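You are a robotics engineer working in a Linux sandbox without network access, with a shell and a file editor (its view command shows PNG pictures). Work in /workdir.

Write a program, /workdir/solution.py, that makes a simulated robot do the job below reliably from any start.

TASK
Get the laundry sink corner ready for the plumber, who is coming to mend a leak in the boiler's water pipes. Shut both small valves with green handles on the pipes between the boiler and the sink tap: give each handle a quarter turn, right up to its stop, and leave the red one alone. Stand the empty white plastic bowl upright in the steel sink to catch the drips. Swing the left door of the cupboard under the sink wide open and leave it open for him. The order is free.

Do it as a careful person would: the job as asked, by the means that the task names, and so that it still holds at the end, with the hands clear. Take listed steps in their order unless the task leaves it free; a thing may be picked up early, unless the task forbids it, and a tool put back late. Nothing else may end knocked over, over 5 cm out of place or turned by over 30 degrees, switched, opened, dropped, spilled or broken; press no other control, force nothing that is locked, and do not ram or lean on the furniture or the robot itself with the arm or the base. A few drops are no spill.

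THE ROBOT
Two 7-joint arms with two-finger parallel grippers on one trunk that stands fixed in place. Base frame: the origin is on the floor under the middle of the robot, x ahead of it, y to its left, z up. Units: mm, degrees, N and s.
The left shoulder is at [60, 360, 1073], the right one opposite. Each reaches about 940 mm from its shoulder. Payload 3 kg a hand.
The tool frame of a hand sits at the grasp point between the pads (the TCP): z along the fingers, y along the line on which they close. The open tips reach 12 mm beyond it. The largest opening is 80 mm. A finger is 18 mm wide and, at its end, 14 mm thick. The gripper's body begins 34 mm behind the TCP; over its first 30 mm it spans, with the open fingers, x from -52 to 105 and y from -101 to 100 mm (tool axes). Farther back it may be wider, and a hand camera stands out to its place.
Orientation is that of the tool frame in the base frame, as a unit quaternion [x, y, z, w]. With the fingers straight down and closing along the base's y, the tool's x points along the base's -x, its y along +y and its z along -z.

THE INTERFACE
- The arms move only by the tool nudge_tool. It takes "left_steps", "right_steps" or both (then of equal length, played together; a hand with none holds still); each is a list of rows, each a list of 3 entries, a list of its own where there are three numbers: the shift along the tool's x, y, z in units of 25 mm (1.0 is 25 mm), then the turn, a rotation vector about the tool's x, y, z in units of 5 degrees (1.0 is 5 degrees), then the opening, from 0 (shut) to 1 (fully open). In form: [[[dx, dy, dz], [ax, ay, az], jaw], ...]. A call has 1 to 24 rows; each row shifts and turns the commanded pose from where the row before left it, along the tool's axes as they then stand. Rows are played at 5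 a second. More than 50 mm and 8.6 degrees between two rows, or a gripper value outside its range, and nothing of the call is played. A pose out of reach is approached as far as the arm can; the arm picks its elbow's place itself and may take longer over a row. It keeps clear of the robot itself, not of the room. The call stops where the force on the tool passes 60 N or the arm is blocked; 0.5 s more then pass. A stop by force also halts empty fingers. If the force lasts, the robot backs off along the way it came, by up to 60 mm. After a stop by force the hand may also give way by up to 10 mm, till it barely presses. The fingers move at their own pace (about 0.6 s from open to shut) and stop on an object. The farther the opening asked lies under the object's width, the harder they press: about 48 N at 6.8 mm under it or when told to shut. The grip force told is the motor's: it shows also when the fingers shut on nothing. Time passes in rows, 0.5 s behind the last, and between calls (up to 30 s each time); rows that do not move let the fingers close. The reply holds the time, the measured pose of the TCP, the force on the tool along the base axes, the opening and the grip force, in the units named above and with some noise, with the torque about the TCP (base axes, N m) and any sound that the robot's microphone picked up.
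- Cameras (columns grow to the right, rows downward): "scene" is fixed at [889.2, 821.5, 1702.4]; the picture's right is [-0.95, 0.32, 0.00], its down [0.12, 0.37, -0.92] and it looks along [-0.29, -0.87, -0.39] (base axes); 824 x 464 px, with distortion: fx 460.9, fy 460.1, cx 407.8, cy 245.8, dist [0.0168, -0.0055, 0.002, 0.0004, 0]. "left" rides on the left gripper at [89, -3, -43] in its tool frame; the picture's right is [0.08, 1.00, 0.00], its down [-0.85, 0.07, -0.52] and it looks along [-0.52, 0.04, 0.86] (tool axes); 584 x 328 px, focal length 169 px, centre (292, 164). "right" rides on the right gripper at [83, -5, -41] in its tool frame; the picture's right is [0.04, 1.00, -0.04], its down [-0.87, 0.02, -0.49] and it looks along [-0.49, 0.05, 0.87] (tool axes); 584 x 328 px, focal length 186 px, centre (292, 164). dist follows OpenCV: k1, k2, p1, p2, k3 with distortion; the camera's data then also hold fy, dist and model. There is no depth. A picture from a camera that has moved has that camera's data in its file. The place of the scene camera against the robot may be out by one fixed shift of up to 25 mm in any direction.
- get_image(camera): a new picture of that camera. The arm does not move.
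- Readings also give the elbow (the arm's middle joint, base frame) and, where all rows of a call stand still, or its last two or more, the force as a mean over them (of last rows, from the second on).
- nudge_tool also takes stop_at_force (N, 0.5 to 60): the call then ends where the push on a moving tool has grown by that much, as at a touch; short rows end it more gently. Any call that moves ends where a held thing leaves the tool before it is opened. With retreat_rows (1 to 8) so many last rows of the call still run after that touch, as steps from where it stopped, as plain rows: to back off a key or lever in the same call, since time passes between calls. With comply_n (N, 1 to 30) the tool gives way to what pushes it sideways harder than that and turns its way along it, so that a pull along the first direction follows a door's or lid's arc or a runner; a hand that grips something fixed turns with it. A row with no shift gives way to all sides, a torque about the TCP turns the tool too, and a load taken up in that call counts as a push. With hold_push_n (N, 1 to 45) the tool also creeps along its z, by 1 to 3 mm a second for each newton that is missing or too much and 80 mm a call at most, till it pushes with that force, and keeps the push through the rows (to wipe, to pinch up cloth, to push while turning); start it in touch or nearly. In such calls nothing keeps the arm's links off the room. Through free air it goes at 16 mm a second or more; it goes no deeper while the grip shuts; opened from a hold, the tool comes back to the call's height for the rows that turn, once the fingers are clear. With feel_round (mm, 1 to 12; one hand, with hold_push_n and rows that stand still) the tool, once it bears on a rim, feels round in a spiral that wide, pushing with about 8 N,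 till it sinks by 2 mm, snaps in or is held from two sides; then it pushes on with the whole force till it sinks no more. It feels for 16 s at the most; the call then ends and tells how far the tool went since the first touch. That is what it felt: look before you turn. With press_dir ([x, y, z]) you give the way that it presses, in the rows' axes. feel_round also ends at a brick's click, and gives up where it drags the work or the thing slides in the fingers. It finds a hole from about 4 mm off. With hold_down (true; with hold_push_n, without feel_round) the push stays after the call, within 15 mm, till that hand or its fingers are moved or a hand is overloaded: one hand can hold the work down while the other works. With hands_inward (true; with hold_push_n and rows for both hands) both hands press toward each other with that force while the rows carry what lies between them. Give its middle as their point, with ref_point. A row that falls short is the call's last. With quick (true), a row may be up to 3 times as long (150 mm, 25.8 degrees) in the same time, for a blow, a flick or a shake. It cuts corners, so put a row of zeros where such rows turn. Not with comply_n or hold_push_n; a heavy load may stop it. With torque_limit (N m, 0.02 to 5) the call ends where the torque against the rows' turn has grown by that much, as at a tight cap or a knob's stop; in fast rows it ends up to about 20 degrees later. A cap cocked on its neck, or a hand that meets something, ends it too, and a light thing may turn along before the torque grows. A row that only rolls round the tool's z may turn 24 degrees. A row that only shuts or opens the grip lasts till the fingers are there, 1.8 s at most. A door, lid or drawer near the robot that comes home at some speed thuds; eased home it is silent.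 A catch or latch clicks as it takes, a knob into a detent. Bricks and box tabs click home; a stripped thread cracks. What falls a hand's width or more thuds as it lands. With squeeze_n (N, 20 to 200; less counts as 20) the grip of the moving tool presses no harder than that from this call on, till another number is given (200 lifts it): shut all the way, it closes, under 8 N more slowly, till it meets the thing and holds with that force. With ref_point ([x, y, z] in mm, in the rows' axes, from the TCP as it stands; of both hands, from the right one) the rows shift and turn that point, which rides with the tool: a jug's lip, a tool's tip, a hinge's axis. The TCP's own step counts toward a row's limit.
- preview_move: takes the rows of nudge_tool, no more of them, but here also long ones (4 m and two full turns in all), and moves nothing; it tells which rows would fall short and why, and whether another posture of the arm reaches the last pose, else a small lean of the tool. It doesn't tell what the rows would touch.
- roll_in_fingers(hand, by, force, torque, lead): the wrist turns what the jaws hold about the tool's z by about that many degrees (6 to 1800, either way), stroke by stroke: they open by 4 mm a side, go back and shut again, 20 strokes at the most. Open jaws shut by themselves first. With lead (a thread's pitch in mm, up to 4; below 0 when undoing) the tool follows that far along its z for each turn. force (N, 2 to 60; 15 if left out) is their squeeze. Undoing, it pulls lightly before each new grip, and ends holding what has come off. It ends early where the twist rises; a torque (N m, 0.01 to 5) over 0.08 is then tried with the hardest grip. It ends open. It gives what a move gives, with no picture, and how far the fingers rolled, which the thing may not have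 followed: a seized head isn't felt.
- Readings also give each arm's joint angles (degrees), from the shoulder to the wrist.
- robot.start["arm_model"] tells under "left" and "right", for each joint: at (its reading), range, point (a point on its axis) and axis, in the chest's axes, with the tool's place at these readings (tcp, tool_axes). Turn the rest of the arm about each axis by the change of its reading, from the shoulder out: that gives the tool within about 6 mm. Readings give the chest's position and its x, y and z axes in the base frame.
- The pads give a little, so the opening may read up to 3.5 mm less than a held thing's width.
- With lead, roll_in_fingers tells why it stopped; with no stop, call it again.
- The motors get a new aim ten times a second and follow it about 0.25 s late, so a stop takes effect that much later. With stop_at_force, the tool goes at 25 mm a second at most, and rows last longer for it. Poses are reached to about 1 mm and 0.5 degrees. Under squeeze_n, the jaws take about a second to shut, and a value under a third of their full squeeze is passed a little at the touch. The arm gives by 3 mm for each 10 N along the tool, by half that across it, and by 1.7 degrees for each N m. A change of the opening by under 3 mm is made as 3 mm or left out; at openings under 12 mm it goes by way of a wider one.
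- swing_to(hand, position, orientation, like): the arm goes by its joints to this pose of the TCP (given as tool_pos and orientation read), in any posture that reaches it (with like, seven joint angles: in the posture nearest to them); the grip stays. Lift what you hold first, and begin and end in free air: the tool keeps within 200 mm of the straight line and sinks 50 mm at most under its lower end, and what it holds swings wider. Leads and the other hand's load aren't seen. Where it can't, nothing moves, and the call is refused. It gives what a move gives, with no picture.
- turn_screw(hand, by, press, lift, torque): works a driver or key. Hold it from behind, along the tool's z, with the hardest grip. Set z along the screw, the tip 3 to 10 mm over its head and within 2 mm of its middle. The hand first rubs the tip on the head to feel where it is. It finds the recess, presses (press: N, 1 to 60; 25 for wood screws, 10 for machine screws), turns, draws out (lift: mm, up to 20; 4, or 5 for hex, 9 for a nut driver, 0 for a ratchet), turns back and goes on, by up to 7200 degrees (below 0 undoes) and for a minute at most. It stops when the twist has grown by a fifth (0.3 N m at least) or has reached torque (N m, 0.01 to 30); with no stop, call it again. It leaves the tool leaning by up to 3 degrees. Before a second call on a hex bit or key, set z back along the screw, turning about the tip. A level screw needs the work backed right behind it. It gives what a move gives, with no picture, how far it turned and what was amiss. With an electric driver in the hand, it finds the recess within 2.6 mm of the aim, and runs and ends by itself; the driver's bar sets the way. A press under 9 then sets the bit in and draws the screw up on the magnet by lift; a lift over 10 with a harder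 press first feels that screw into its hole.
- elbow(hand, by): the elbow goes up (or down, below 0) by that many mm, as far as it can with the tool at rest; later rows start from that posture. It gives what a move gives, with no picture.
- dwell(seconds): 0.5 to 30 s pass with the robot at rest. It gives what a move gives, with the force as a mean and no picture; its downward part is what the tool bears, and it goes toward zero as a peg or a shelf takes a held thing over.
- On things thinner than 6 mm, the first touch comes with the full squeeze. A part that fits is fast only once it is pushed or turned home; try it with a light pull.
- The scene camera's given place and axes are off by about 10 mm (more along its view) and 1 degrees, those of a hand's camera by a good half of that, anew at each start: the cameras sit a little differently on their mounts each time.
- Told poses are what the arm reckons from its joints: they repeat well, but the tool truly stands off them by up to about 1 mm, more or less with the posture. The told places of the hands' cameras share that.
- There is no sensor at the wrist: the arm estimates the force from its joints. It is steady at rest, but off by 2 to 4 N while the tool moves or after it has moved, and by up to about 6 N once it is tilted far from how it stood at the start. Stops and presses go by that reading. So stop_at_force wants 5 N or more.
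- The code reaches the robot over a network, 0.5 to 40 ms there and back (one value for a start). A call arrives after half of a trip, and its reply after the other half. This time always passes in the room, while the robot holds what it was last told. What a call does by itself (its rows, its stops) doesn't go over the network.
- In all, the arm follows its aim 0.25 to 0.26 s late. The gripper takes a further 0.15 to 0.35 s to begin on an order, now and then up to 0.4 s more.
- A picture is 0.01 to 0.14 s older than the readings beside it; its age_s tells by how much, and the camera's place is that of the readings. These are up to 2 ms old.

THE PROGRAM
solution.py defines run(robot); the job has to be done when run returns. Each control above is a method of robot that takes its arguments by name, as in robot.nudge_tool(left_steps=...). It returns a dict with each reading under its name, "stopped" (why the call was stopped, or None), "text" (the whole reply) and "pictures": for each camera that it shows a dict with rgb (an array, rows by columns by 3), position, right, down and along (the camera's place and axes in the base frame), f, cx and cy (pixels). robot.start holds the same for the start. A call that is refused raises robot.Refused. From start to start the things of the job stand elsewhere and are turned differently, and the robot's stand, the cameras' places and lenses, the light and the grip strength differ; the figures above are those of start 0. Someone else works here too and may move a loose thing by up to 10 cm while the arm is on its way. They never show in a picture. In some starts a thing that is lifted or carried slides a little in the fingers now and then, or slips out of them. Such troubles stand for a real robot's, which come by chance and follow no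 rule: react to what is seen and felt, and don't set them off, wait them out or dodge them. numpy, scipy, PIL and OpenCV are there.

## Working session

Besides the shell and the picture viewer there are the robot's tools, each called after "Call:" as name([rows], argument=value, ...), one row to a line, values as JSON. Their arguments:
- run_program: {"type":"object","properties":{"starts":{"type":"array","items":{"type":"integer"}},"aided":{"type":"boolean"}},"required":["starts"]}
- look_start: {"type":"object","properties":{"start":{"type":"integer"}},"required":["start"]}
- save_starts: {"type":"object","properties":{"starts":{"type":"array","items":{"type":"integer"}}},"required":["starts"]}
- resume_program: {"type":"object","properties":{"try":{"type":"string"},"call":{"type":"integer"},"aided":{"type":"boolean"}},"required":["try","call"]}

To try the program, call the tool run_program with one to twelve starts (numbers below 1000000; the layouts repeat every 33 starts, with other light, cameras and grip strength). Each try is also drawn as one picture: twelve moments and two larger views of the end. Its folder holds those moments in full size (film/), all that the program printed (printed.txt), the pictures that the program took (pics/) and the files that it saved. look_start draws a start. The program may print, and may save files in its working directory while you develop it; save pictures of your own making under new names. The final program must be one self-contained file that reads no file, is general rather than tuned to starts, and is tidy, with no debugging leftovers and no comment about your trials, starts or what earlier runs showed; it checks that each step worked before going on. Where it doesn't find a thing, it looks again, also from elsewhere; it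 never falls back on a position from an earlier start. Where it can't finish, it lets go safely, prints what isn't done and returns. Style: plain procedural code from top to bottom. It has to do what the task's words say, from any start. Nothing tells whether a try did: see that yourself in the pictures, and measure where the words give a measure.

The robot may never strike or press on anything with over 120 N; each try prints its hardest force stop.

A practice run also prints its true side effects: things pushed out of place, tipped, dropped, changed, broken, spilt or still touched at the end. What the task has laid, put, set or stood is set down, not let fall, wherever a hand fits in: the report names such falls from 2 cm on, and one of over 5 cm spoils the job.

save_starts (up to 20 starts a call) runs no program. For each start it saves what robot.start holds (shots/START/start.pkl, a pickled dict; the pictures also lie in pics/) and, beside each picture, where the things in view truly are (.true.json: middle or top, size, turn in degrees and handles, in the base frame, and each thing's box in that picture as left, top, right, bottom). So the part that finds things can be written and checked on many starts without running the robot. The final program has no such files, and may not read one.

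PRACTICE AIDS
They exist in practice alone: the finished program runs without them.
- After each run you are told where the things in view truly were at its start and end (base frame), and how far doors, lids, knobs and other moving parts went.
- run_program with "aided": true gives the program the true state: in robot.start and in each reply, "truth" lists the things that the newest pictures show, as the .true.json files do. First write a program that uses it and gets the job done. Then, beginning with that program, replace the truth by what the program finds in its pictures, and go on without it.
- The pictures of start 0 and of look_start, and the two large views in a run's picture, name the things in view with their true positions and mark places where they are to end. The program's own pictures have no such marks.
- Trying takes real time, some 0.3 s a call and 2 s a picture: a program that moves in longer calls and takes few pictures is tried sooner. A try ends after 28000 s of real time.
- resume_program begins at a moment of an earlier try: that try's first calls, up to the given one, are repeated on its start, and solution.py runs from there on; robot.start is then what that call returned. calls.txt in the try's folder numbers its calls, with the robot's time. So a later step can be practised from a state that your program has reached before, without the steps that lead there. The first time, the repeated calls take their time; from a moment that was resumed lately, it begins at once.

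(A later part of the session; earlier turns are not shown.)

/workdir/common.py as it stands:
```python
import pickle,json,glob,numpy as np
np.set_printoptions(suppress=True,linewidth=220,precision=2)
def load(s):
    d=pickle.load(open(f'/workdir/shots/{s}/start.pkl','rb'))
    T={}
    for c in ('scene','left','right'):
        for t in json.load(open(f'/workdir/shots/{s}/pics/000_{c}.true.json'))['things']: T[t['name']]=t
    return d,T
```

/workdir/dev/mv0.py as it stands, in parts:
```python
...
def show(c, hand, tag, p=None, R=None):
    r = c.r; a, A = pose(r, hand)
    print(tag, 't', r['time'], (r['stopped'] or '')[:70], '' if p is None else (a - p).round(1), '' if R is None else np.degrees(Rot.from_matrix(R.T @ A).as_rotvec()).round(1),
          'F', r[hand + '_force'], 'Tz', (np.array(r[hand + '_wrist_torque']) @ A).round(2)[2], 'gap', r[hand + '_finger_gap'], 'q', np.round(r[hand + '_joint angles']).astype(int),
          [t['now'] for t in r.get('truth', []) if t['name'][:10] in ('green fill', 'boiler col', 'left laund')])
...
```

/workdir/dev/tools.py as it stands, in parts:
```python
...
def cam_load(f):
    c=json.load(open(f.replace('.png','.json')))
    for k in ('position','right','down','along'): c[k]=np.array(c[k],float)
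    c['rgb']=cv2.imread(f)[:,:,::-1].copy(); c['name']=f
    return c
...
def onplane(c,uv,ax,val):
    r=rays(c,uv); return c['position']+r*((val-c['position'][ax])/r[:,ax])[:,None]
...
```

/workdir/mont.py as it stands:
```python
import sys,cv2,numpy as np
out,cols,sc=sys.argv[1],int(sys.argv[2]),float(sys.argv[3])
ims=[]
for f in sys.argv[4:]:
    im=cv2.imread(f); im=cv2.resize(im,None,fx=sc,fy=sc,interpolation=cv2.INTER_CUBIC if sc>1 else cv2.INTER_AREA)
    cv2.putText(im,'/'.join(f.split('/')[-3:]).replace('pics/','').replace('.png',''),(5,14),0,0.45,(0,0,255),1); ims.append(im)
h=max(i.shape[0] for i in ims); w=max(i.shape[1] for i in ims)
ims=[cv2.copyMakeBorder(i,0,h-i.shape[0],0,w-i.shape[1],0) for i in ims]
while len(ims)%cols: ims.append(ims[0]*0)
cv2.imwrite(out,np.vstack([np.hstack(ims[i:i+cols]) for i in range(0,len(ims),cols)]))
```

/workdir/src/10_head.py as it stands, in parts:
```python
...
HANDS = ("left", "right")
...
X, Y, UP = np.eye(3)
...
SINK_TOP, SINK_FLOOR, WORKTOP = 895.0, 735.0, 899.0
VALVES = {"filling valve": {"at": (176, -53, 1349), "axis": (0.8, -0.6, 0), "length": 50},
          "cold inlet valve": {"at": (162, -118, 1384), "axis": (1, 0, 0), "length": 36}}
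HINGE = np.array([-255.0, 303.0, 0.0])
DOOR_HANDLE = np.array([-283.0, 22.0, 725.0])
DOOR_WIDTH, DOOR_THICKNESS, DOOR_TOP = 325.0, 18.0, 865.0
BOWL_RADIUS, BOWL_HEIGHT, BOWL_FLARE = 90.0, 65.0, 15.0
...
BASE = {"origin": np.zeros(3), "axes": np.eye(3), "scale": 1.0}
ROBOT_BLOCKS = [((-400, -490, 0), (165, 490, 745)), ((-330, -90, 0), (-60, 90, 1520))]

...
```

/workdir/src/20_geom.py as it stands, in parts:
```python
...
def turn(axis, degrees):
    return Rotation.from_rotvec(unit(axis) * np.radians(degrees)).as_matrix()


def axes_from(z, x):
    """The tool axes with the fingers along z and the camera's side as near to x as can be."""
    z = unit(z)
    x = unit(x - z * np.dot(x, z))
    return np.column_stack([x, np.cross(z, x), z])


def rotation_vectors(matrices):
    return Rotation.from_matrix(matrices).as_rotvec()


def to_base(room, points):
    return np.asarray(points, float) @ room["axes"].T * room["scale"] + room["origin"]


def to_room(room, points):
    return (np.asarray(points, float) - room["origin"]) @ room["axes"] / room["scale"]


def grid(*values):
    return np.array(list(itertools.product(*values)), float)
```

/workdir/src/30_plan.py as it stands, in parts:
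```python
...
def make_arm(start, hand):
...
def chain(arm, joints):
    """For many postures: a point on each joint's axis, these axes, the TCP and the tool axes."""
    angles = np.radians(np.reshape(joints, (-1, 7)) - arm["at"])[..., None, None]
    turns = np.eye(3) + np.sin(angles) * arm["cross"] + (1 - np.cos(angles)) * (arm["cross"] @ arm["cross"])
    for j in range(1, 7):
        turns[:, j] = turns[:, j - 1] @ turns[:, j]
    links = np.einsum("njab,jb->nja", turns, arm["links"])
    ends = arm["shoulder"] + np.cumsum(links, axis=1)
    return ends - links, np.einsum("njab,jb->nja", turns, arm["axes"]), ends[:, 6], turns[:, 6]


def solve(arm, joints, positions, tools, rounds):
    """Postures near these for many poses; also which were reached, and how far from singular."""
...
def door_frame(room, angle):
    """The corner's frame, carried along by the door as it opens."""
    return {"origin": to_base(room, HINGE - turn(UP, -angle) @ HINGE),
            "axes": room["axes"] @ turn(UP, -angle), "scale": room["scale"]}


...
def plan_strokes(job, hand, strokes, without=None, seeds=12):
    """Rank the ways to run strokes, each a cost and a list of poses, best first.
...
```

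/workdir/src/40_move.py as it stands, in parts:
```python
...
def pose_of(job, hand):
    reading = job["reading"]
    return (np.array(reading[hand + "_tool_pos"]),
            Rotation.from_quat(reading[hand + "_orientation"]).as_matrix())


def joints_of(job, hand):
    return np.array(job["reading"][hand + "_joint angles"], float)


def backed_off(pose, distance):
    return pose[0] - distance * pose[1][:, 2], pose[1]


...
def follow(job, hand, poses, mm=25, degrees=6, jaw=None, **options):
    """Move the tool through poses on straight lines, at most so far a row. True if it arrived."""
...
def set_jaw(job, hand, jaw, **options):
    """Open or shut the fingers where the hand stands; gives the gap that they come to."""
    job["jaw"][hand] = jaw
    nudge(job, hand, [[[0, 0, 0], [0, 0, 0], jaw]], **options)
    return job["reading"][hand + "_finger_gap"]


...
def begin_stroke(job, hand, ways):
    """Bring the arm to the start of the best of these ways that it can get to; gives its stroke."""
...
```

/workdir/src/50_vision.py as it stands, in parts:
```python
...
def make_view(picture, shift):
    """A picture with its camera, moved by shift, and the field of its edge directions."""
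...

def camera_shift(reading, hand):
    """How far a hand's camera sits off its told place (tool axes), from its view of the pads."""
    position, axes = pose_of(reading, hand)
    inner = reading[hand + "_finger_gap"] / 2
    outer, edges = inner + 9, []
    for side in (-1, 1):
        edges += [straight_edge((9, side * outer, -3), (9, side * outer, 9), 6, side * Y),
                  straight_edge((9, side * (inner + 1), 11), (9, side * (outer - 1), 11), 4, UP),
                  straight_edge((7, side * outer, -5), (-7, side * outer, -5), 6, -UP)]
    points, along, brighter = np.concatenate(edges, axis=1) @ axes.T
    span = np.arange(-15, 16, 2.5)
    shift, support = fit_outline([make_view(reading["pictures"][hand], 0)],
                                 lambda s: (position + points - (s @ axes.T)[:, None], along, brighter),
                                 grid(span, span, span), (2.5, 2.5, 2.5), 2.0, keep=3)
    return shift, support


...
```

View /tmp/m.png

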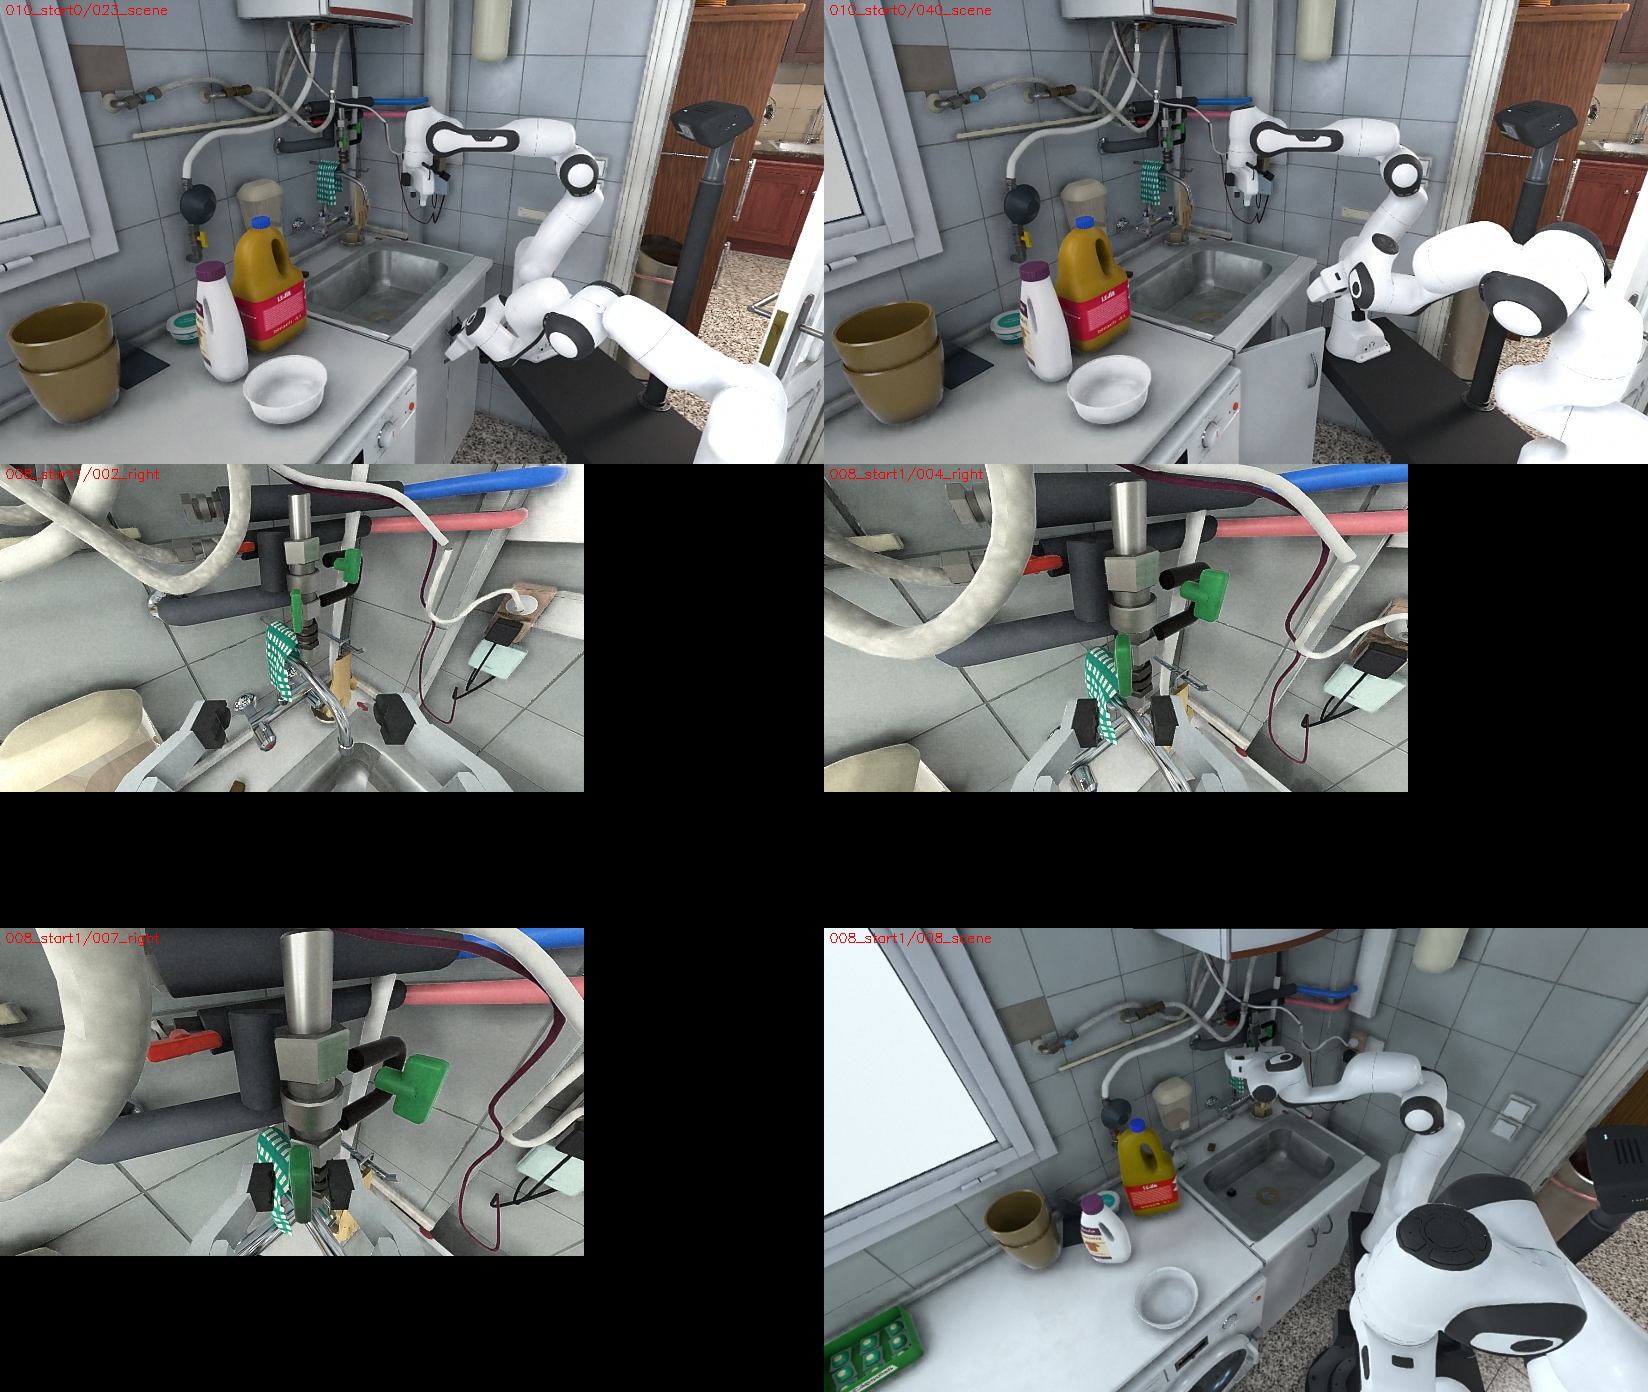

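```bash
cd /workdir && cat > /tmp/r.py <<'E'
import sys; sys.path[:0]=['/workdir/dev']
from tools import *
c=cam_load('runs/010_start0/pics/023_scene.png')
f=onplane(c,[[654,402]],2,740)[0]; print('mast foot',f)
print(onplane(c,[[713,103],[672,125],[754,120],[712,190],[692,150]],1,0))
c=cam_load('runs/010_start0/pics/033_left.png'); print('plate',onplane(c,[[222,192],[50,0],[0,210]],2,740))
c=cam_load('runs/010_start0/pics/017_left.png'); print('plate',onplane(c,[[60,73],[42,0]],2,740))
c=cam_load('runs/010_start0/pics/039_left.png'); print('plate',onplane(c,[[245,108],[240,0]],2,740))
E
python3 /tmp/r.py; cat runs/009_start5/printed.txt | cut -c1-220 | head -40; python3 mont.py /tmp/m.png 3 0.9 runs/009_start5/pics/0[0-9][1-9]*_right.png
```

```text
mast foot [-152.29   18.34  740.  ]
[[-118.9     0.   1594.64]
 [ -13.07    0.   1550.57]
 [-262.74    0.   1550.73]
 [-187.02    0.   1383.71]
 [ -89.99    0.   1489.56]]
plate [[ 228.88 -160.87  740.  ]
 [ 229.2  -139.7   740.  ]
 [ -13.39 -356.01  740.  ]]
plate [[ 197.46 -378.73  740.  ]
 [ 198.02 -354.76  740.  ]]
plate [[ 159.95 -489.45  740.  ]
 [ 166.79 -252.93  740.  ]]
[-153.01737173  560.91443565  931.33790357]
line t 3.0  [-0.1 -0.3 -0. ] [ 0.2 -0.  -0.2] F [0.3, -0.3, 1.1] Tz 0.03 gap 80.1 q [ 23 -25 -10 108  -4  97   9] [90.0, 90.0, 0.0]
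line t 5.7  [0.4 0.9 1.2] [-0.3  0.   0.3] F [0.8, -0.5, 0.5] Tz 0.04 gap 80.1 q [ 16   0 -25 100   0  80 -14] [90.0, 90.0, 0.0]
line t 9.5  [ 0.8 -0.6 -1.4] [ 0.2 -0.3 -0. ] F [1.1, 0.1, 0.8] Tz -0.02 gap 80.1 q [  4 -23 -17 148  -3  37  75] [90.0, 90.0, 0.0]
line t 10.6  [-0.7 -0.3  0.4] [-0.3  0.4 -0.2] F [0.1, 0.1, 2.1] Tz -0.1 gap 80.1 q [  5 -15 -18 149   1  29  72] [90.0, 90.0, 0.0]
line t 14.4  [0.3 0.1 0.1] [-0.2 -0.1  0.6] F [0.2, -0.3, 1.5] Tz 0.16 gap 80.1 q [ 18 -38 -31 149 -19  50  -4] [90.0, 90.0, 0.0]
line t 16.1  [-0.4 -0.5 -0.3] [-0.1  0.  -0.3] F [1.1, -0.4, 0.9] Tz 0.03 gap 80.1 q [ 16 -25 -45 172 -26  -4  -8] [90.0, 90.0, 0.0]
line t 18.0  [-0.3 -0.2  1. ] [-0.3  0.  -0.1] F [1.1, 0.4, 0.5] Tz -0.1 gap 80.1 q [  3 -28 -13 174 -73  -2  58] [90.0, 90.0, 0.0]
line t 20.4  [-1.  -0.1  0.7] [ 0.3  0.1 -0.1] F [1.0, 0.0, 0.4] Tz -0.04 gap 80.1 q [ 14 -12  22 163 -62  10  92] [90.0, 90.0, 0.0]
line t 23.4  [ 0.8  0.5 -0.7] [-0.   0.1 -0. ] F [0.8, -0.1, 0.5] Tz -0.05 gap 80.1 q [-81 -35 131 146 -31  -8  86] [90.0, 90.0, 0.0]
line t 25.2  [-1.  -0.2  0.1] [-0.   0.1 -0. ] F [0.8, 1.5, 0.8] Tz 0.0 gap 80.1 q [-86 -38 146 127 -22   9  85] [90.0, 90.0, 0.0]
line t 28.9  [0.3 1.3 0.2] [-0.5 -0.2  0.6] F [0.6, -2.1, -1.3] Tz 0.09 gap 80.1 q [-123  -34  159  134  -81  -33   32] [90.0, 90.0, 0.0]
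line t 30.5  [  -4.1  -59.9 -218.3] [ -0.2 -18.1  -0.2] F [-0.6, -0.4, 0.5] Tz -0.06 gap 80.1 q [-124  -20  163  123 -141  -33   95] [90.0, 90.0, 0.0]
line t 31.3  [  -5.   -59.5 -216.9] [-12.7 -14.6 -77.2] F [-0.6, -0.1, 0.3] Tz 0.01 gap 80.1 q [-123  -20  163  123 -142  -33   95] [90.0, 90.0, 0.0]
```

View /tmp/m.png

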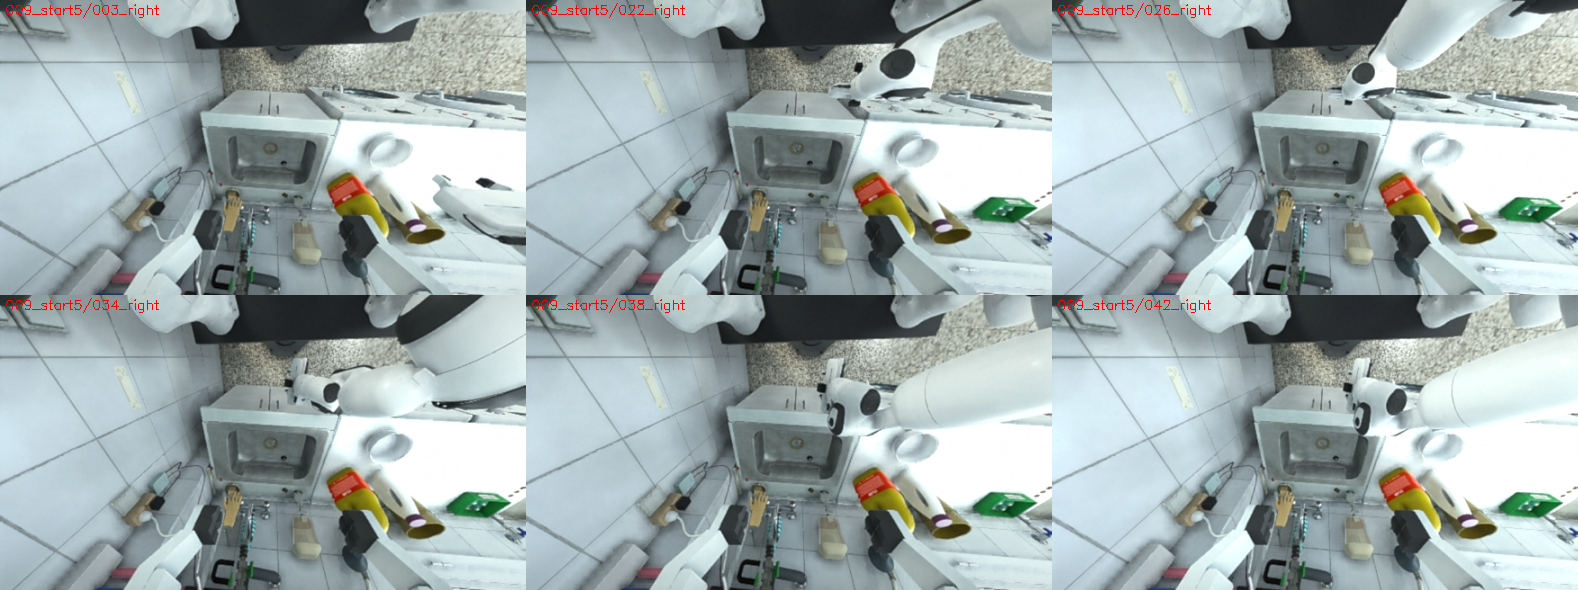

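```bash
cd /workdir && python3 - <<'E'
p='/workdir/src/10_head.py'; s=open(p).read()
s=s.replace('ROBOT_BLOCKS = [((-400, -490, 0), (165, 490, 745)), ((-330, -90, 0), (-60, 90, 1520))]',
'''ROBOT_BLOCKS = [((-400, -490, 0), (160, 490, 740)), ((-220, -50, 0), (-110, 50, 1500)),
                ((-270, -90, 1460), (0, 90, 1610))]''')
open(p,'w').write(s)
p='/workdir/src/30_plan.py'; s=open(p).read()
s=s.replace('ends[:, 6], turns[:, 6]\n','ends[:, 6], turns[:, 6] @ arm["tool"]\n')
open(p,'w').write(s)
p='/workdir/src/50_vision.py'; s=open(p).read()
s=s.replace('''def camera_shift(reading, hand):''','def camera_shift(job, hand):').replace('''    position, axes = pose_of(reading, hand)
''','''    (position, axes), reading = pose_of(job, hand), job["reading"]
''')
open(p,'w').write(s)
E
cat > src/70_task.py <<'E'
# ---------------------------------------------------------------- the job

def look(job, hand):
    job["reading"] = job["robot"].get_image(camera=hand)
    return make_view(job["reading"]["pictures"][hand], pose_of(job, hand)[1] @ job["shift"][hand])


def park(job, hand):
    """Put a hand high in front of its own shoulder, out of the other one's way."""
    shoulder = job["arms"][hand]["shoulder"]
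    rest = shoulder + (250, np.sign(shoulder[1]) * 50, 300)
    if np.linalg.norm(pose_of(job, hand)[0] - rest) < 20:
        return True
    strokes = [(0, [(rest, turn(UP, heading) @ axes_from(-UP, -X))]) for heading in range(-90, 91, 45)]
    return begin_stroke(job, hand, plan_strokes(job, hand, strokes, seeds=30)) is not None


def begin_with_best_hand(job, strokes, without):
    """Bring the hand that suits these strokes best to the start of one; gives the hand and its poses."""
    ways = {hand: plan_strokes(job, hand, strokes, without) for hand in HANDS}
    for hand in sorted((hand for hand in HANDS if ways[hand]), key=lambda hand: -ways[hand][0][0]):
        number = begin_stroke(job, hand, ways[hand])
        if number is not None:
            return hand, strokes[number][1]
    return None, None


def valve_strokes(job, hand, centre, axis):
    towards, strokes = np.cross(axis, centre - job["arms"][hand]["shoulder"]), []
    for lean, side in grid((0, 7, 14), (1, -1)):
        axes = turn(towards, lean) @ axes_from(axis, side * UP)
        poses = [backed_off((centre, axes), distance) for distance in (100, 0)]
        poses += [(centre, axes @ turn(UP, angle)) for angle in (50, 100)]
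        strokes.append((lean / 40, poses + [backed_off(poses[-1], 80)]))
    return strokes


def shut_valve(job, name):
    hand, room, valve = "right", job["room"], VALVES[name]
    strokes = valve_strokes(job, hand, to_base(room, valve["at"]), room["axes"] @ valve["axis"])
    number = begin_stroke(job, hand, plan_strokes(job, hand, strokes, seeds=40))
    if number is None:
        return False
    axes, views = strokes[number][1][0][1], []
    for distance, options in ((40, {}), (2, {"stop_at_force": 15})):
        views.append(look(job, hand))
        centre = locate_valve(job, valve, views)
        if not follow(job, hand, [backed_off((centre, axes), distance)], jaw=0.4, **options):
            return False
    views.append(look(job, hand))
    set_jaw(job, hand, 0)
    follow(job, hand, [(pose_of(job, hand)[0], pose_of(job, hand)[1] @ turn(UP, 84))], degrees=22)
    follow(job, hand, [(pose_of(job, hand)[0], pose_of(job, hand)[1] @ turn(UP, 24))], degrees=1.01, torque_limit=0.4)
    set_jaw(job, hand, 0.4)
    follow(job, hand, [backed_off(pose_of(job, hand), 80)])
    views.append(look(job, hand))
    return True


def rim_grasp(bowl, bearing, side, lean):
    """The pose that pinches the bowl's wall; lean tips the tool outwards, for more reach."""
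    outward = turn(UP, bearing) @ X
    along_rim = np.cross(UP, outward)
    down_wall = turn(along_rim, BOWL_FLARE) @ -UP
    return (bowl["rim"] + (bowl["radius"] - 4) * outward + 17 * down_wall,
            axes_from(turn(along_rim, lean) @ down_wall, side * along_rim))


def carry_strokes(job, goal):
    """Ways to take the bowl by its rim and carry it low along the worktop to goal, under its foot."""
    room, bowl = job["room"], job["bowl"]
    heading = np.degrees(np.arctan2(room["axes"][1, 0], room["axes"][0, 0]))
    x, y, _ = to_room(room, bowl["rim"])
    lifted = WORKTOP + 22
    path = [(x, y, lifted), (-180, y, lifted), (-180, max(goal[1], 280), lifted), (*goal[:2], lifted), goal]
    bowls = [{**bowl, "rim": rim} for rim in to_base(room, path + BOWL_HEIGHT * UP)]
    strokes = []
    for last, twist, side, lean in grid(range(0, 360, 15), (-50, -25, 0, 25, 50), (1, -1), (0, 20)):
        grasp = rim_grasp(bowl, heading + last + twist, side, lean)
        poses = [backed_off(grasp, 90), grasp]
        poses += [rim_grasp(at, heading + last + share * twist, side, share * lean)
                  for at, share in zip(bowls, (1, 1, 0.4, 0, 0))]
        strokes.append((lean / 40 + abs(twist) / 300, poses + [(poses[-1][0] + 100 * UP, poses[-1][1])]))
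    return strokes


def look_strokes(target, distance):
    strokes = []
    for bearing, tilt, roll in grid(range(0, 360, 45), (10, 30), range(0, 360, 90)):
        axes = turn(UP, bearing) @ turn(Y, 180 - tilt) @ turn(UP, roll)
        strokes.append((tilt / 100, [backed_off((target, axes), distance)]))
    return strokes


def move_bowl(job):
    room = job["room"]
    hand, _ = begin_with_best_hand(job, look_strokes(to_base(room, (-200, 540, WORKTOP + BOWL_HEIGHT)), 220), None)
    if not hand:
        return False
    job["bowl"] = find_bowl(job, look(job, hand))
    park(job, hand)
    for _ in range(2):
        for goal in ((0, 0, SINK_FLOOR), (-175, 470, WORKTOP)):
            hand, poses = begin_with_best_hand(job, carry_strokes(job, goal), "bowl")
            if hand:
                break
        else:
            return False
        set_jaw(job, hand, 0.6)
        look(job, hand)
        follow(job, hand, poses[1:2], stop_at_force=12)
        look(job, hand)
        set_jaw(job, hand, 0)
        look(job, hand)
        follow(job, hand, poses[2:3], mm=10)
        look(job, hand)
        follow(job, hand, poses[3:6], mm=20, degrees=4)
        look(job, hand)
        follow(job, hand, [(poses[6][0] - 20 * UP, poses[6][1])], mm=10, stop_at_force=6)
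        look(job, hand)
        set_jaw(job, hand, 0.5)
        follow(job, hand, [poses[5] if goal[2] < WORKTOP else poses[7]])
        job["bowl"] = {**job["bowl"], "rim": to_base(room, goal + BOWL_HEIGHT * UP)}
        look(job, hand)
        park(job, hand)
        if goal[2] < WORKTOP:
            return True
    return False


def on_door(room, angle, position, axes):
    frame = door_frame(room, angle)
    return to_base(frame, position), frame["axes"] @ axes


def open_door(job):
    room, strokes = job["room"], []
    for pitch, yaw, side, angle in grid((10, 25, 40, 55), (-12, 0, 12), (1, -1), (30, 36, 45)):
        axes = turn(UP, yaw) @ turn(Y, pitch) @ axes_from(X, side * UP)
        poses = [on_door(room, a, DOOR_HANDLE, axes) for a in np.linspace(0, angle, 7)]
        strokes.append((abs(yaw) / 40 - angle / 100, [backed_off(poses[0], 90)] + poses + [backed_off(poses[-1], 60)]))
    hand, poses = begin_with_best_hand(job, strokes, "door")
    if not hand:
        return False
    look(job, hand)
    follow(job, hand, [backed_off(poses[1], 40)], jaw=0.4)
    look(job, hand)
    follow(job, hand, poses[1:2], stop_at_force=12)
    set_jaw(job, hand, 0)
    follow(job, hand, poses[2:-1], mm=10)
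    moved = poses[1][1] @ pose_of(job, hand)[1].T
    job["door"] = np.degrees(rotation_vectors(moved)[2])
    set_jaw(job, hand, 0.4)
    follow(job, hand, [backed_off(pose_of(job, hand), 60)])
    look(job, hand)
    park(job, hand)
    strokes = []
    for radius, lean, side in grid((160, 220, 285), (-15, 0, 15), (1, -1)):
        axes = turn(X, lean) @ axes_from(-UP, side * Y)
        position = HINGE + (DOOR_THICKNESS / 2, -radius, DOOR_TOP - 8)
        poses = [on_door(room, a, position, axes) for a in np.linspace(job["door"], 100, 8)]
        strokes.append((abs(lean) / 100 - radius / 1000, [backed_off(poses[0], 70)] + poses + [backed_off(poses[-1], 70)]))
    hand, poses = begin_with_best_hand(job, strokes, "door")
    if not hand:
        return False
    set_jaw(job, hand, 0.8)
    look(job, hand)
    follow(job, hand, poses[1:2], stop_at_force=12)
    set_jaw(job, hand, 0.4)
    follow(job, hand, poses[2:-1], mm=15, degrees=3)
    set_jaw(job, hand, 0)
    set_jaw(job, hand, 0.5)
    follow(job, hand, poses[-1:])
    job["door"] = 100
    look(job, hand)
    return park(job, hand)


def run(robot):
    cv2.setNumThreads(1)
    job = {"robot": robot, "reading": robot.start, "random": np.random.default_rng(0),
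           "arms": {hand: make_arm(robot.start, hand) for hand in HANDS}, "jaw": dict.fromkeys(HANDS, 1.0),
           "room": None, "bowl": None, "door": 0.0}
    job["shift"] = {hand: camera_shift(job, hand)[0] for hand in HANDS}
    job["room"] = find_corner(job)
    for name in VALVES:
        print(name, shut_valve(job, name))
    print("park", park(job, "right"), park(job, "left"))
    print("bowl", move_bowl(job))
    print("door", open_door(job))
E
cat > dev/truth_over.py <<'E'


# ---- development only: truth in place of perception
def room_from_truth(things):
    T = {t['name']: t for t in things}
    M = np.array([[0, 0, 735], [176.2, -53.3, 1349], [161.5, -118.1, 1384.3], [-283.1, 21.9, 724.8], [-254.7, 303, 100.7]], float)
    P = np.array([T['sink']['top'], T['green filling valve']['handles'][0], T['boiler cold inlet valve']['handles'][0],
                  T['left laundry sink door']['handles'][0], T['left laundry sink door']['pivot']], float)
    m, p = M - M.mean(0), P - P.mean(0)
    yaw = np.arctan2((m[:, 0] * p[:, 1] - m[:, 1] * p[:, 0]).sum(), (m[:, :2] * p[:, :2]).sum())
    R = turn(UP, np.degrees(yaw))
    s = (p * (m @ R.T)).sum() / (m * m).sum()
    return dict(axes=R, scale=s, origin=P.mean(0) - s * R @ M.mean(0))
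def find_corner(job): return room_from_truth(job['robot'].start['truth'])
def locate_valve(job, valve, views): return to_base(job['room'], valve['at'])
def find_bowl(job, view):
    b = [t for t in job['robot'].start['truth'] if 'bowl' in t['name']][0]
    return dict(rim=np.array([*b['centre'][:2], b['foot_top_z'][1]]), radius=np.mean(b['size'][:2]) / 2)
E
cat > dev/trace.py <<'E'


# ---- development only: trace of all calls into a file
import pickle as _pickle, time as _time
_LOG = []; _REC = []
def _log(*a): _LOG.append(' '.join(str(x) for x in a))
class _Traced:
    def __init__(self, robot): self._r = robot; self.start = robot.start; self.Refused = robot.Refused; self.n = 0
    def __getattr__(self, name):
        def call(**kw):
            hand = kw.get('hand') or kw.get('camera') or ('left' if 'left_steps' in kw else 'right')
            self.n += 1
            try: r = getattr(self._r, name)(**kw)
            except self.Refused as e:
                _log(self.n, name, hand, '!!REFUSED', str(e)[:200], np.round(kw.get('like', 0))); raise
            _REC.append((self.n, name, kw, {k: v for k, v in r.items() if k != 'pictures' or name == 'get_image'}))
            if hand == 'scene': return r
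            q = np.array(r[hand + '_joint angles']); ax = Rotation.from_quat(r[hand + '_orientation']).as_matrix()
            extra = ''
            if name == 'swing_to':
                dq = np.abs(q - kw['like']).max(); extra = 'dq %.0f' % dq + (' !!POSTURE' if dq > 15 else '')
            if name == 'nudge_tool':
                extra = '%d rows %s' % (len(kw[hand + '_steps']), {k: v for k, v in kw.items() if 'steps' not in k})
                first = r['text'].split('\n')[0]
                if 'short' in r['text'] or 'reach' in r['text']: extra += ' !!SHORT ' + first[:260]
            for k in r:
                if 'sound' in k or 'heard' in k: extra += ' SOUND %s' % (r[k],)
            _log(self.n, name[:5], hand, 't', r['time'], 'q', np.round(q).astype(int), 'F', r[hand + '_force'], 'Tz %.2f' % (np.array(r[hand + '_wrist_torque']) @ ax[:, 2]),
                 'gap', r[hand + '_finger_gap'], extra, 'STOP ' + r['stopped'][:110] if r['stopped'] else '',
                 [t['now'] if 'now' in t else (t['centre'], t['tilt']) for t in r.get('truth', []) if name != 'swing_to' and t['name'][:10] in ('green fill', 'boiler col', 'left laund', 'white plas')] or '')
            return r
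        return call
def _wrap(name, show):
    f = globals()[name]
    def g(*a, **k):
        t = _time.process_time(); out = f(*a, **k); _log('  >', name, show(a, out), 'cpu %.2f' % (_time.process_time() - t)); return out
    globals()[name] = g
_wrap('plan_strokes', lambda a, o: '%s strokes %d ways %d best %s' % (a[1], len(a[2]), len(o), o and ('%.2f' % o[0][0], int(o[0][1]), 'cost %.2f' % a[2][o[0][1]][0], 'move %.0f' % np.abs(o[0][2] - joints_of(a[0], a[1])).max(), o[0][2].round().astype(int).tolist())))
_wrap('plan_route', lambda a, o: len(o) if o else '!!NONE')
_run = run
def run(robot):
    try: _run(_Traced(robot))
    finally:
        open('trace.txt', 'w').write('\n'.join(_LOG) + '\n')
        if not hasattr(robot, 'fake'): _pickle.dump((robot.start, _REC), open('rec.pkl', 'wb'))
        for l in [l for l in _LOG if '!!' in l][:4]: print(l[:8], l[l.index('!!'):][:160])
E
cat > dev/fake.py <<'E'
import os; os.environ['OPENBLAS_NUM_THREADS']='1'
import sys,glob,time; sys.path[:0]=['/workdir']
from common import load
src=''.join(open(f).read() for f in sorted(glob.glob('/workdir/src/*.py'))+['/workdir/dev/truth_over.py','/workdir/dev/trace.py'])
exec(compile(src,'/tmp/all.py','exec')); open('/tmp/all.py','w').write(src)
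class Fake:
    fake=True
    class Refused(Exception): pass
    def __init__(s,n):
        s.start,T=load(n); s.start['truth']=list(T.values()); s.r=dict(s.start); s.r.pop('truth'); s.r['text']=''
        s.arm={h:make_arm(s.start,h) for h in HANDS}; s.cpu=time.process_time()
    def set(s,h,q,dt):
        _,_,p,R=chain(s.arm[h],q); s.r=dict(s.r); c=time.process_time()
        s.r.update({h+'_joint angles':list(q),h+'_tool_pos':list(p[0]),h+'_orientation':Rotation.from_matrix(R[0]).as_quat(),'time':round(s.r['time']+dt+c-s.cpu,1)}); s.cpu=c
        return s.r
    def swing_to(s,hand,position,orientation,like): return s.set(hand,np.array(like),0.9+np.abs(np.array(like)-s.r[hand+'_joint angles']).max()/55)
    def get_image(s,camera): return s.r
    def nudge_tool(s,**kw):
        h='left' if 'left_steps' in kw else 'right'; q=np.array([s.r[h+'_joint angles']]); p,R=pose_of({'reading':s.r},h)
        for d,w,j in kw[h+'_steps']:
            p=p+R@d*25; R=R@Rotation.from_rotvec(np.radians(w)*5).as_matrix(); q=solve(s.arm[h],q,p[None],R[None],4)[0]
        s.r[h+'_finger_gap']=max(80*j,12)
        return s.set(h,q[0],0.5+0.2*len(kw[h+'_steps']))
os.chdir('/tmp')
for n in (map(int,sys.argv[1].split(',')) if sys.argv[1]!='all' else range(33)):
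    _LOG.clear(); print('== start',n); run(Fake(n))
    for l in _LOG:
        if len(sys.argv)>2 and (sys.argv[2]=='v' or sys.argv[2] in l): print(l[:170])
    open(f'/tmp/fake{n}.txt','w').write('\n'.join(_LOG))
E
time python3 dev/fake.py 0,5,10 plan_
```

```text
== start 0
filling valve True
cold inlet valve True
park True True
bowl True
door True
  > plan_strokes right strokes 6 ways 90 best ('0.27', 4, 'cost 0.35', 'move 112', [-47, -16, 17, 117, -109, 45, -66]) cpu 0.05
  > plan_route 1 cpu 0.00
  > plan_strokes right strokes 6 ways 16 best ('-0.26', 0, 'cost 0.00', 'move 132', [6, -32, -45, 114, -112, 12, -90]) cpu 0.04
  > plan_route 1 cpu 0.00
  > plan_strokes right strokes 5 ways 121 best ('0.69', 4, 'cost 0.00', 'move 93', [54, -55, -24, 109, -23, 121, -62]) cpu 0.02
  > plan_route 1 cpu 0.00
  > plan_strokes left strokes 5 ways 129 best ('0.87', 2, 'cost 0.00', 'move 38', [-13, -44, 1, 111, 0, 112, -12]) cpu 0.02
  > plan_route 1 cpu 0.00
  > plan_strokes left strokes 64 ways 63 best ('0.48', 60, 'cost 0.30', 'move 65', [40, 16, -12, 89, 15, 47, -23]) cpu 0.01
  > plan_strokes right strokes 64 ways 161 best ('0.63', 3, 'cost 0.10', 'move 82', [18, 27, 7, 61, -7, 83, -66]) cpu 0.03
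  > plan_route 1 cpu 0.00
  > plan_strokes right strokes 5 ways 112 best ('0.76', 3, 'cost 0.00', 'move 71', [-10, -44, -1, 111, 0, 112, -56]) cpu 0.02
  > plan_route 1 cpu 0.00
  > plan_strokes left strokes 480 ways 0 best [] cpu 0.00
  > plan_strokes right strokes 480 ways 180 best ('0.71', 328, 'cost 0.00', 'move 76', [-6, 33, 34, 81, -24, 57, -71]) cpu 0.43
  > plan_route 2 cpu 0.04
  > plan_strokes right strokes 5 ways 116 best ('0.76', 4, 'cost 0.00', 'move 71', [-14, -44, 1, 111, 1, 112, -103]) cpu 0.02
  > plan_route 1 cpu 0.00
  > plan_strokes left strokes 72 ways 0 best [] cpu 0.09
  > plan_strokes right strokes 72 ways 10 best ('-0.05', 23, 'cost -0.15', 'move 77', [33, 17, 16, 169, -76, 68, -173]) cpu 0.10
  > plan_route 2 cpu 0.04
  > plan_strokes right strokes 5 ways 76 best ('0.73', 4, 'cost 0.00', 'move 81', [-13, -44, 1, 111, 1, 112, -102]) cpu 0.02
  > plan_route 2 cpu 0.04
  > plan_strokes left strokes 18 ways 9 best ('0.53', 15, 'cost -0.28', 'move 99', [24, 26, 52, 111, -25, 55, 87]) cpu 0.04
  > plan_strokes right strokes 18 ways 43 best ('0.29', 6, 'cost -0.07', 'move 89', [-37, -50, 61, 157, 45, 79, -191]) cpu 0.05
  > plan_route 1 cpu 0.00
  > plan_strokes left strokes 5 ways 117 best ('0.72', 4, 'cost 0.00', 'move 84', [-88, -59, 26, 108, 27, 125, 32]) cpu 0.02
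  > plan_route 2 cpu 0.04
== start 5
filling valve True
cold inlet valve True
park True True
bowl True
door True
  > plan_strokes right strokes 6 ways 51 best ('0.17', 4, 'cost 0.35', 'move 117', [45, 23, -28, 78, -94, 47, -74]) cpu 0.04
  > plan_route 1 cpu 0.00
  > plan_strokes right strokes 6 ways 29 best ('-0.09', 1, 'cost 0.00', 'move 69', [72, 30, -84, 99, -22, -17, 51]) cpu 0.04
  > plan_route 1 cpu 0.00
  > plan_strokes right strokes 5 ways 40 best ('0.57', 1, 'cost 0.00', 'move 128', [-10, -44, -1, 111, 0, 112, 34]) cpu 0.02
  > plan_route 2 cpu 0.04
  > plan_strokes left strokes 5 ways 130 best ('0.84', 2, 'cost 0.00', 'move 47', [68, -60, -26, 108, -28, 126, 37]) cpu 0.02
  > plan_route 1 cpu 0.00
  > plan_strokes left strokes 64 ways 222 best ('0.79', 0, 'cost 0.10', 'move 33', [86, -71, -55, 120, -61, 100, 37]) cpu 0.07
  > plan_strokes right strokes 64 ways 26 best ('0.21', 12, 'cost 0.30', 'move 84', [57, 40, 6, 56, -14, 56, 20]) cpu 0.01
  > plan_route 1 cpu 0.00
  > plan_strokes left strokes 5 ways 135 best ('0.90', 2, 'cost 0.00', 'move 31', [74, -63, -26, 107, -30, 129, 42]) cpu 0.02
  > plan_route 1 cpu 0.00
  > plan_strokes left strokes 480 ways 2 best ('-0.50', 176, 'cost 0.17', 'move 105', [93, 43, -115, 141, 57, 61, 21]) cpu 0.26
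  > plan_strokes right strokes 480 ways 61 best ('-0.48', 329, 'cost 0.50', 'move 107', [34, 49, 32, 70, -36, 34, -73]) cpu 0.08
  > plan_route 2 cpu 0.04
  > plan_strokes right strokes 5 ways 81 best ('0.76', 4, 'cost 0.00', 'move 72', [-10, -44, -1, 111, 0, 112, -101]) cpu 0.02
  > plan_route 1 cpu 0.00
  > plan_strokes left strokes 72 ways 0 best [] cpu 0.09
  > plan_strokes right strokes 72 ways 11 best ('0.43', 24, 'cost -0.30', 'move 107', [93, 32, -29, 148, -108, 50, 1]) cpu 0.10
  > plan_route 2 cpu 0.06
  > plan_strokes right strokes 5 ways 40 best ('0.72', 4, 'cost 0.00', 'move 83', [10, -45, -9, 111, -7, 113, -90]) cpu 0.02
  > plan_route 2 cpu 0.04
  > plan_strokes left strokes 18 ways 0 best [] cpu 0.03
  > plan_strokes right strokes 18 ways 24 best ('0.66', 14, 'cost -0.28', 'move 94', [69, -9, -21, 151, -5, 38, -184]) cpu 0.05
  > plan_route 1 cpu 0.00
  > plan_strokes right strokes 5 ways 52 best ('0.75', 4, 'cost 0.00', 'move 74', [17, -46, -13, 111, -10, 114, -86]) cpu 0.02
  > plan_route 1 cpu 0.00
== start 10
filling valve True
cold inlet valve False
park True True
bowl True
door False
  > plan_strokes right strokes 6 ways 73 best ('0.04', 4, 'cost 0.35', 'move 143', [2, 17, -2, 92, -142, 30, -36]) cpu 0.05
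  > plan_route 2 cpu 0.04
  > plan_strokes right strokes 6 ways 0 best [] cpu 0.03
  > plan_strokes right strokes 5 ways 128 best ('0.63', 3, 'cost 0.00', 'move 111', [79, -65, -26, 107, -32, 131, 1]) cpu 0.02
  > plan_route 2 cpu 0.03
  > plan_strokes left strokes 5 ways 127 best ('0.84', 3, 'cost 0.00', 'move 48', [34, -49, -19, 110, -16, 116, 59]) cpu 0.02
  > plan_route 1 cpu 0.00
  > plan_strokes left strokes 64 ways 168 best ('0.63', 1, 'cost 0.10', 'move 80', [113, -51, -63, 127, -53, 80, -21]) cpu 0.07
  > plan_strokes right strokes 64 ways 327 best ('0.66', 8, 'cost 0.10', 'move 73', [90, 8, -46, 106, 7, 58, -3]) cpu 0.06
  > plan_route 1 cpu 0.00
  > plan_strokes right strokes 5 ways 117 best ('0.80', 3, 'cost 0.00', 'move 60', [43, -52, -22, 110, -19, 118, -25]) cpu 0.02
  > plan_route 1 cpu 0.00
  > plan_strokes left strokes 480 ways 0 best [] cpu 0.00
  > plan_strokes right strokes 480 ways 546 best ('0.63', 328, 'cost 0.00', 'move 112', [1, 6, 28, 130, 11, 33, -137]) cpu 0.83
  > plan_route 1 cpu 0.00
  > plan_strokes right strokes 5 ways 89 best ('0.75', 4, 'cost 0.00', 'move 76', [-6, -44, -3, 111, -2, 112, -98]) cpu 0.02
  > plan_route 1 cpu 0.00
  > plan_strokes left strokes 72 ways 0 best [] cpu 0.00
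  > plan_strokes right strokes 72 ways 0 best [] cpu 0.09
real	0m5.275s
user	0m5.052s
sys	0m0.196s
```

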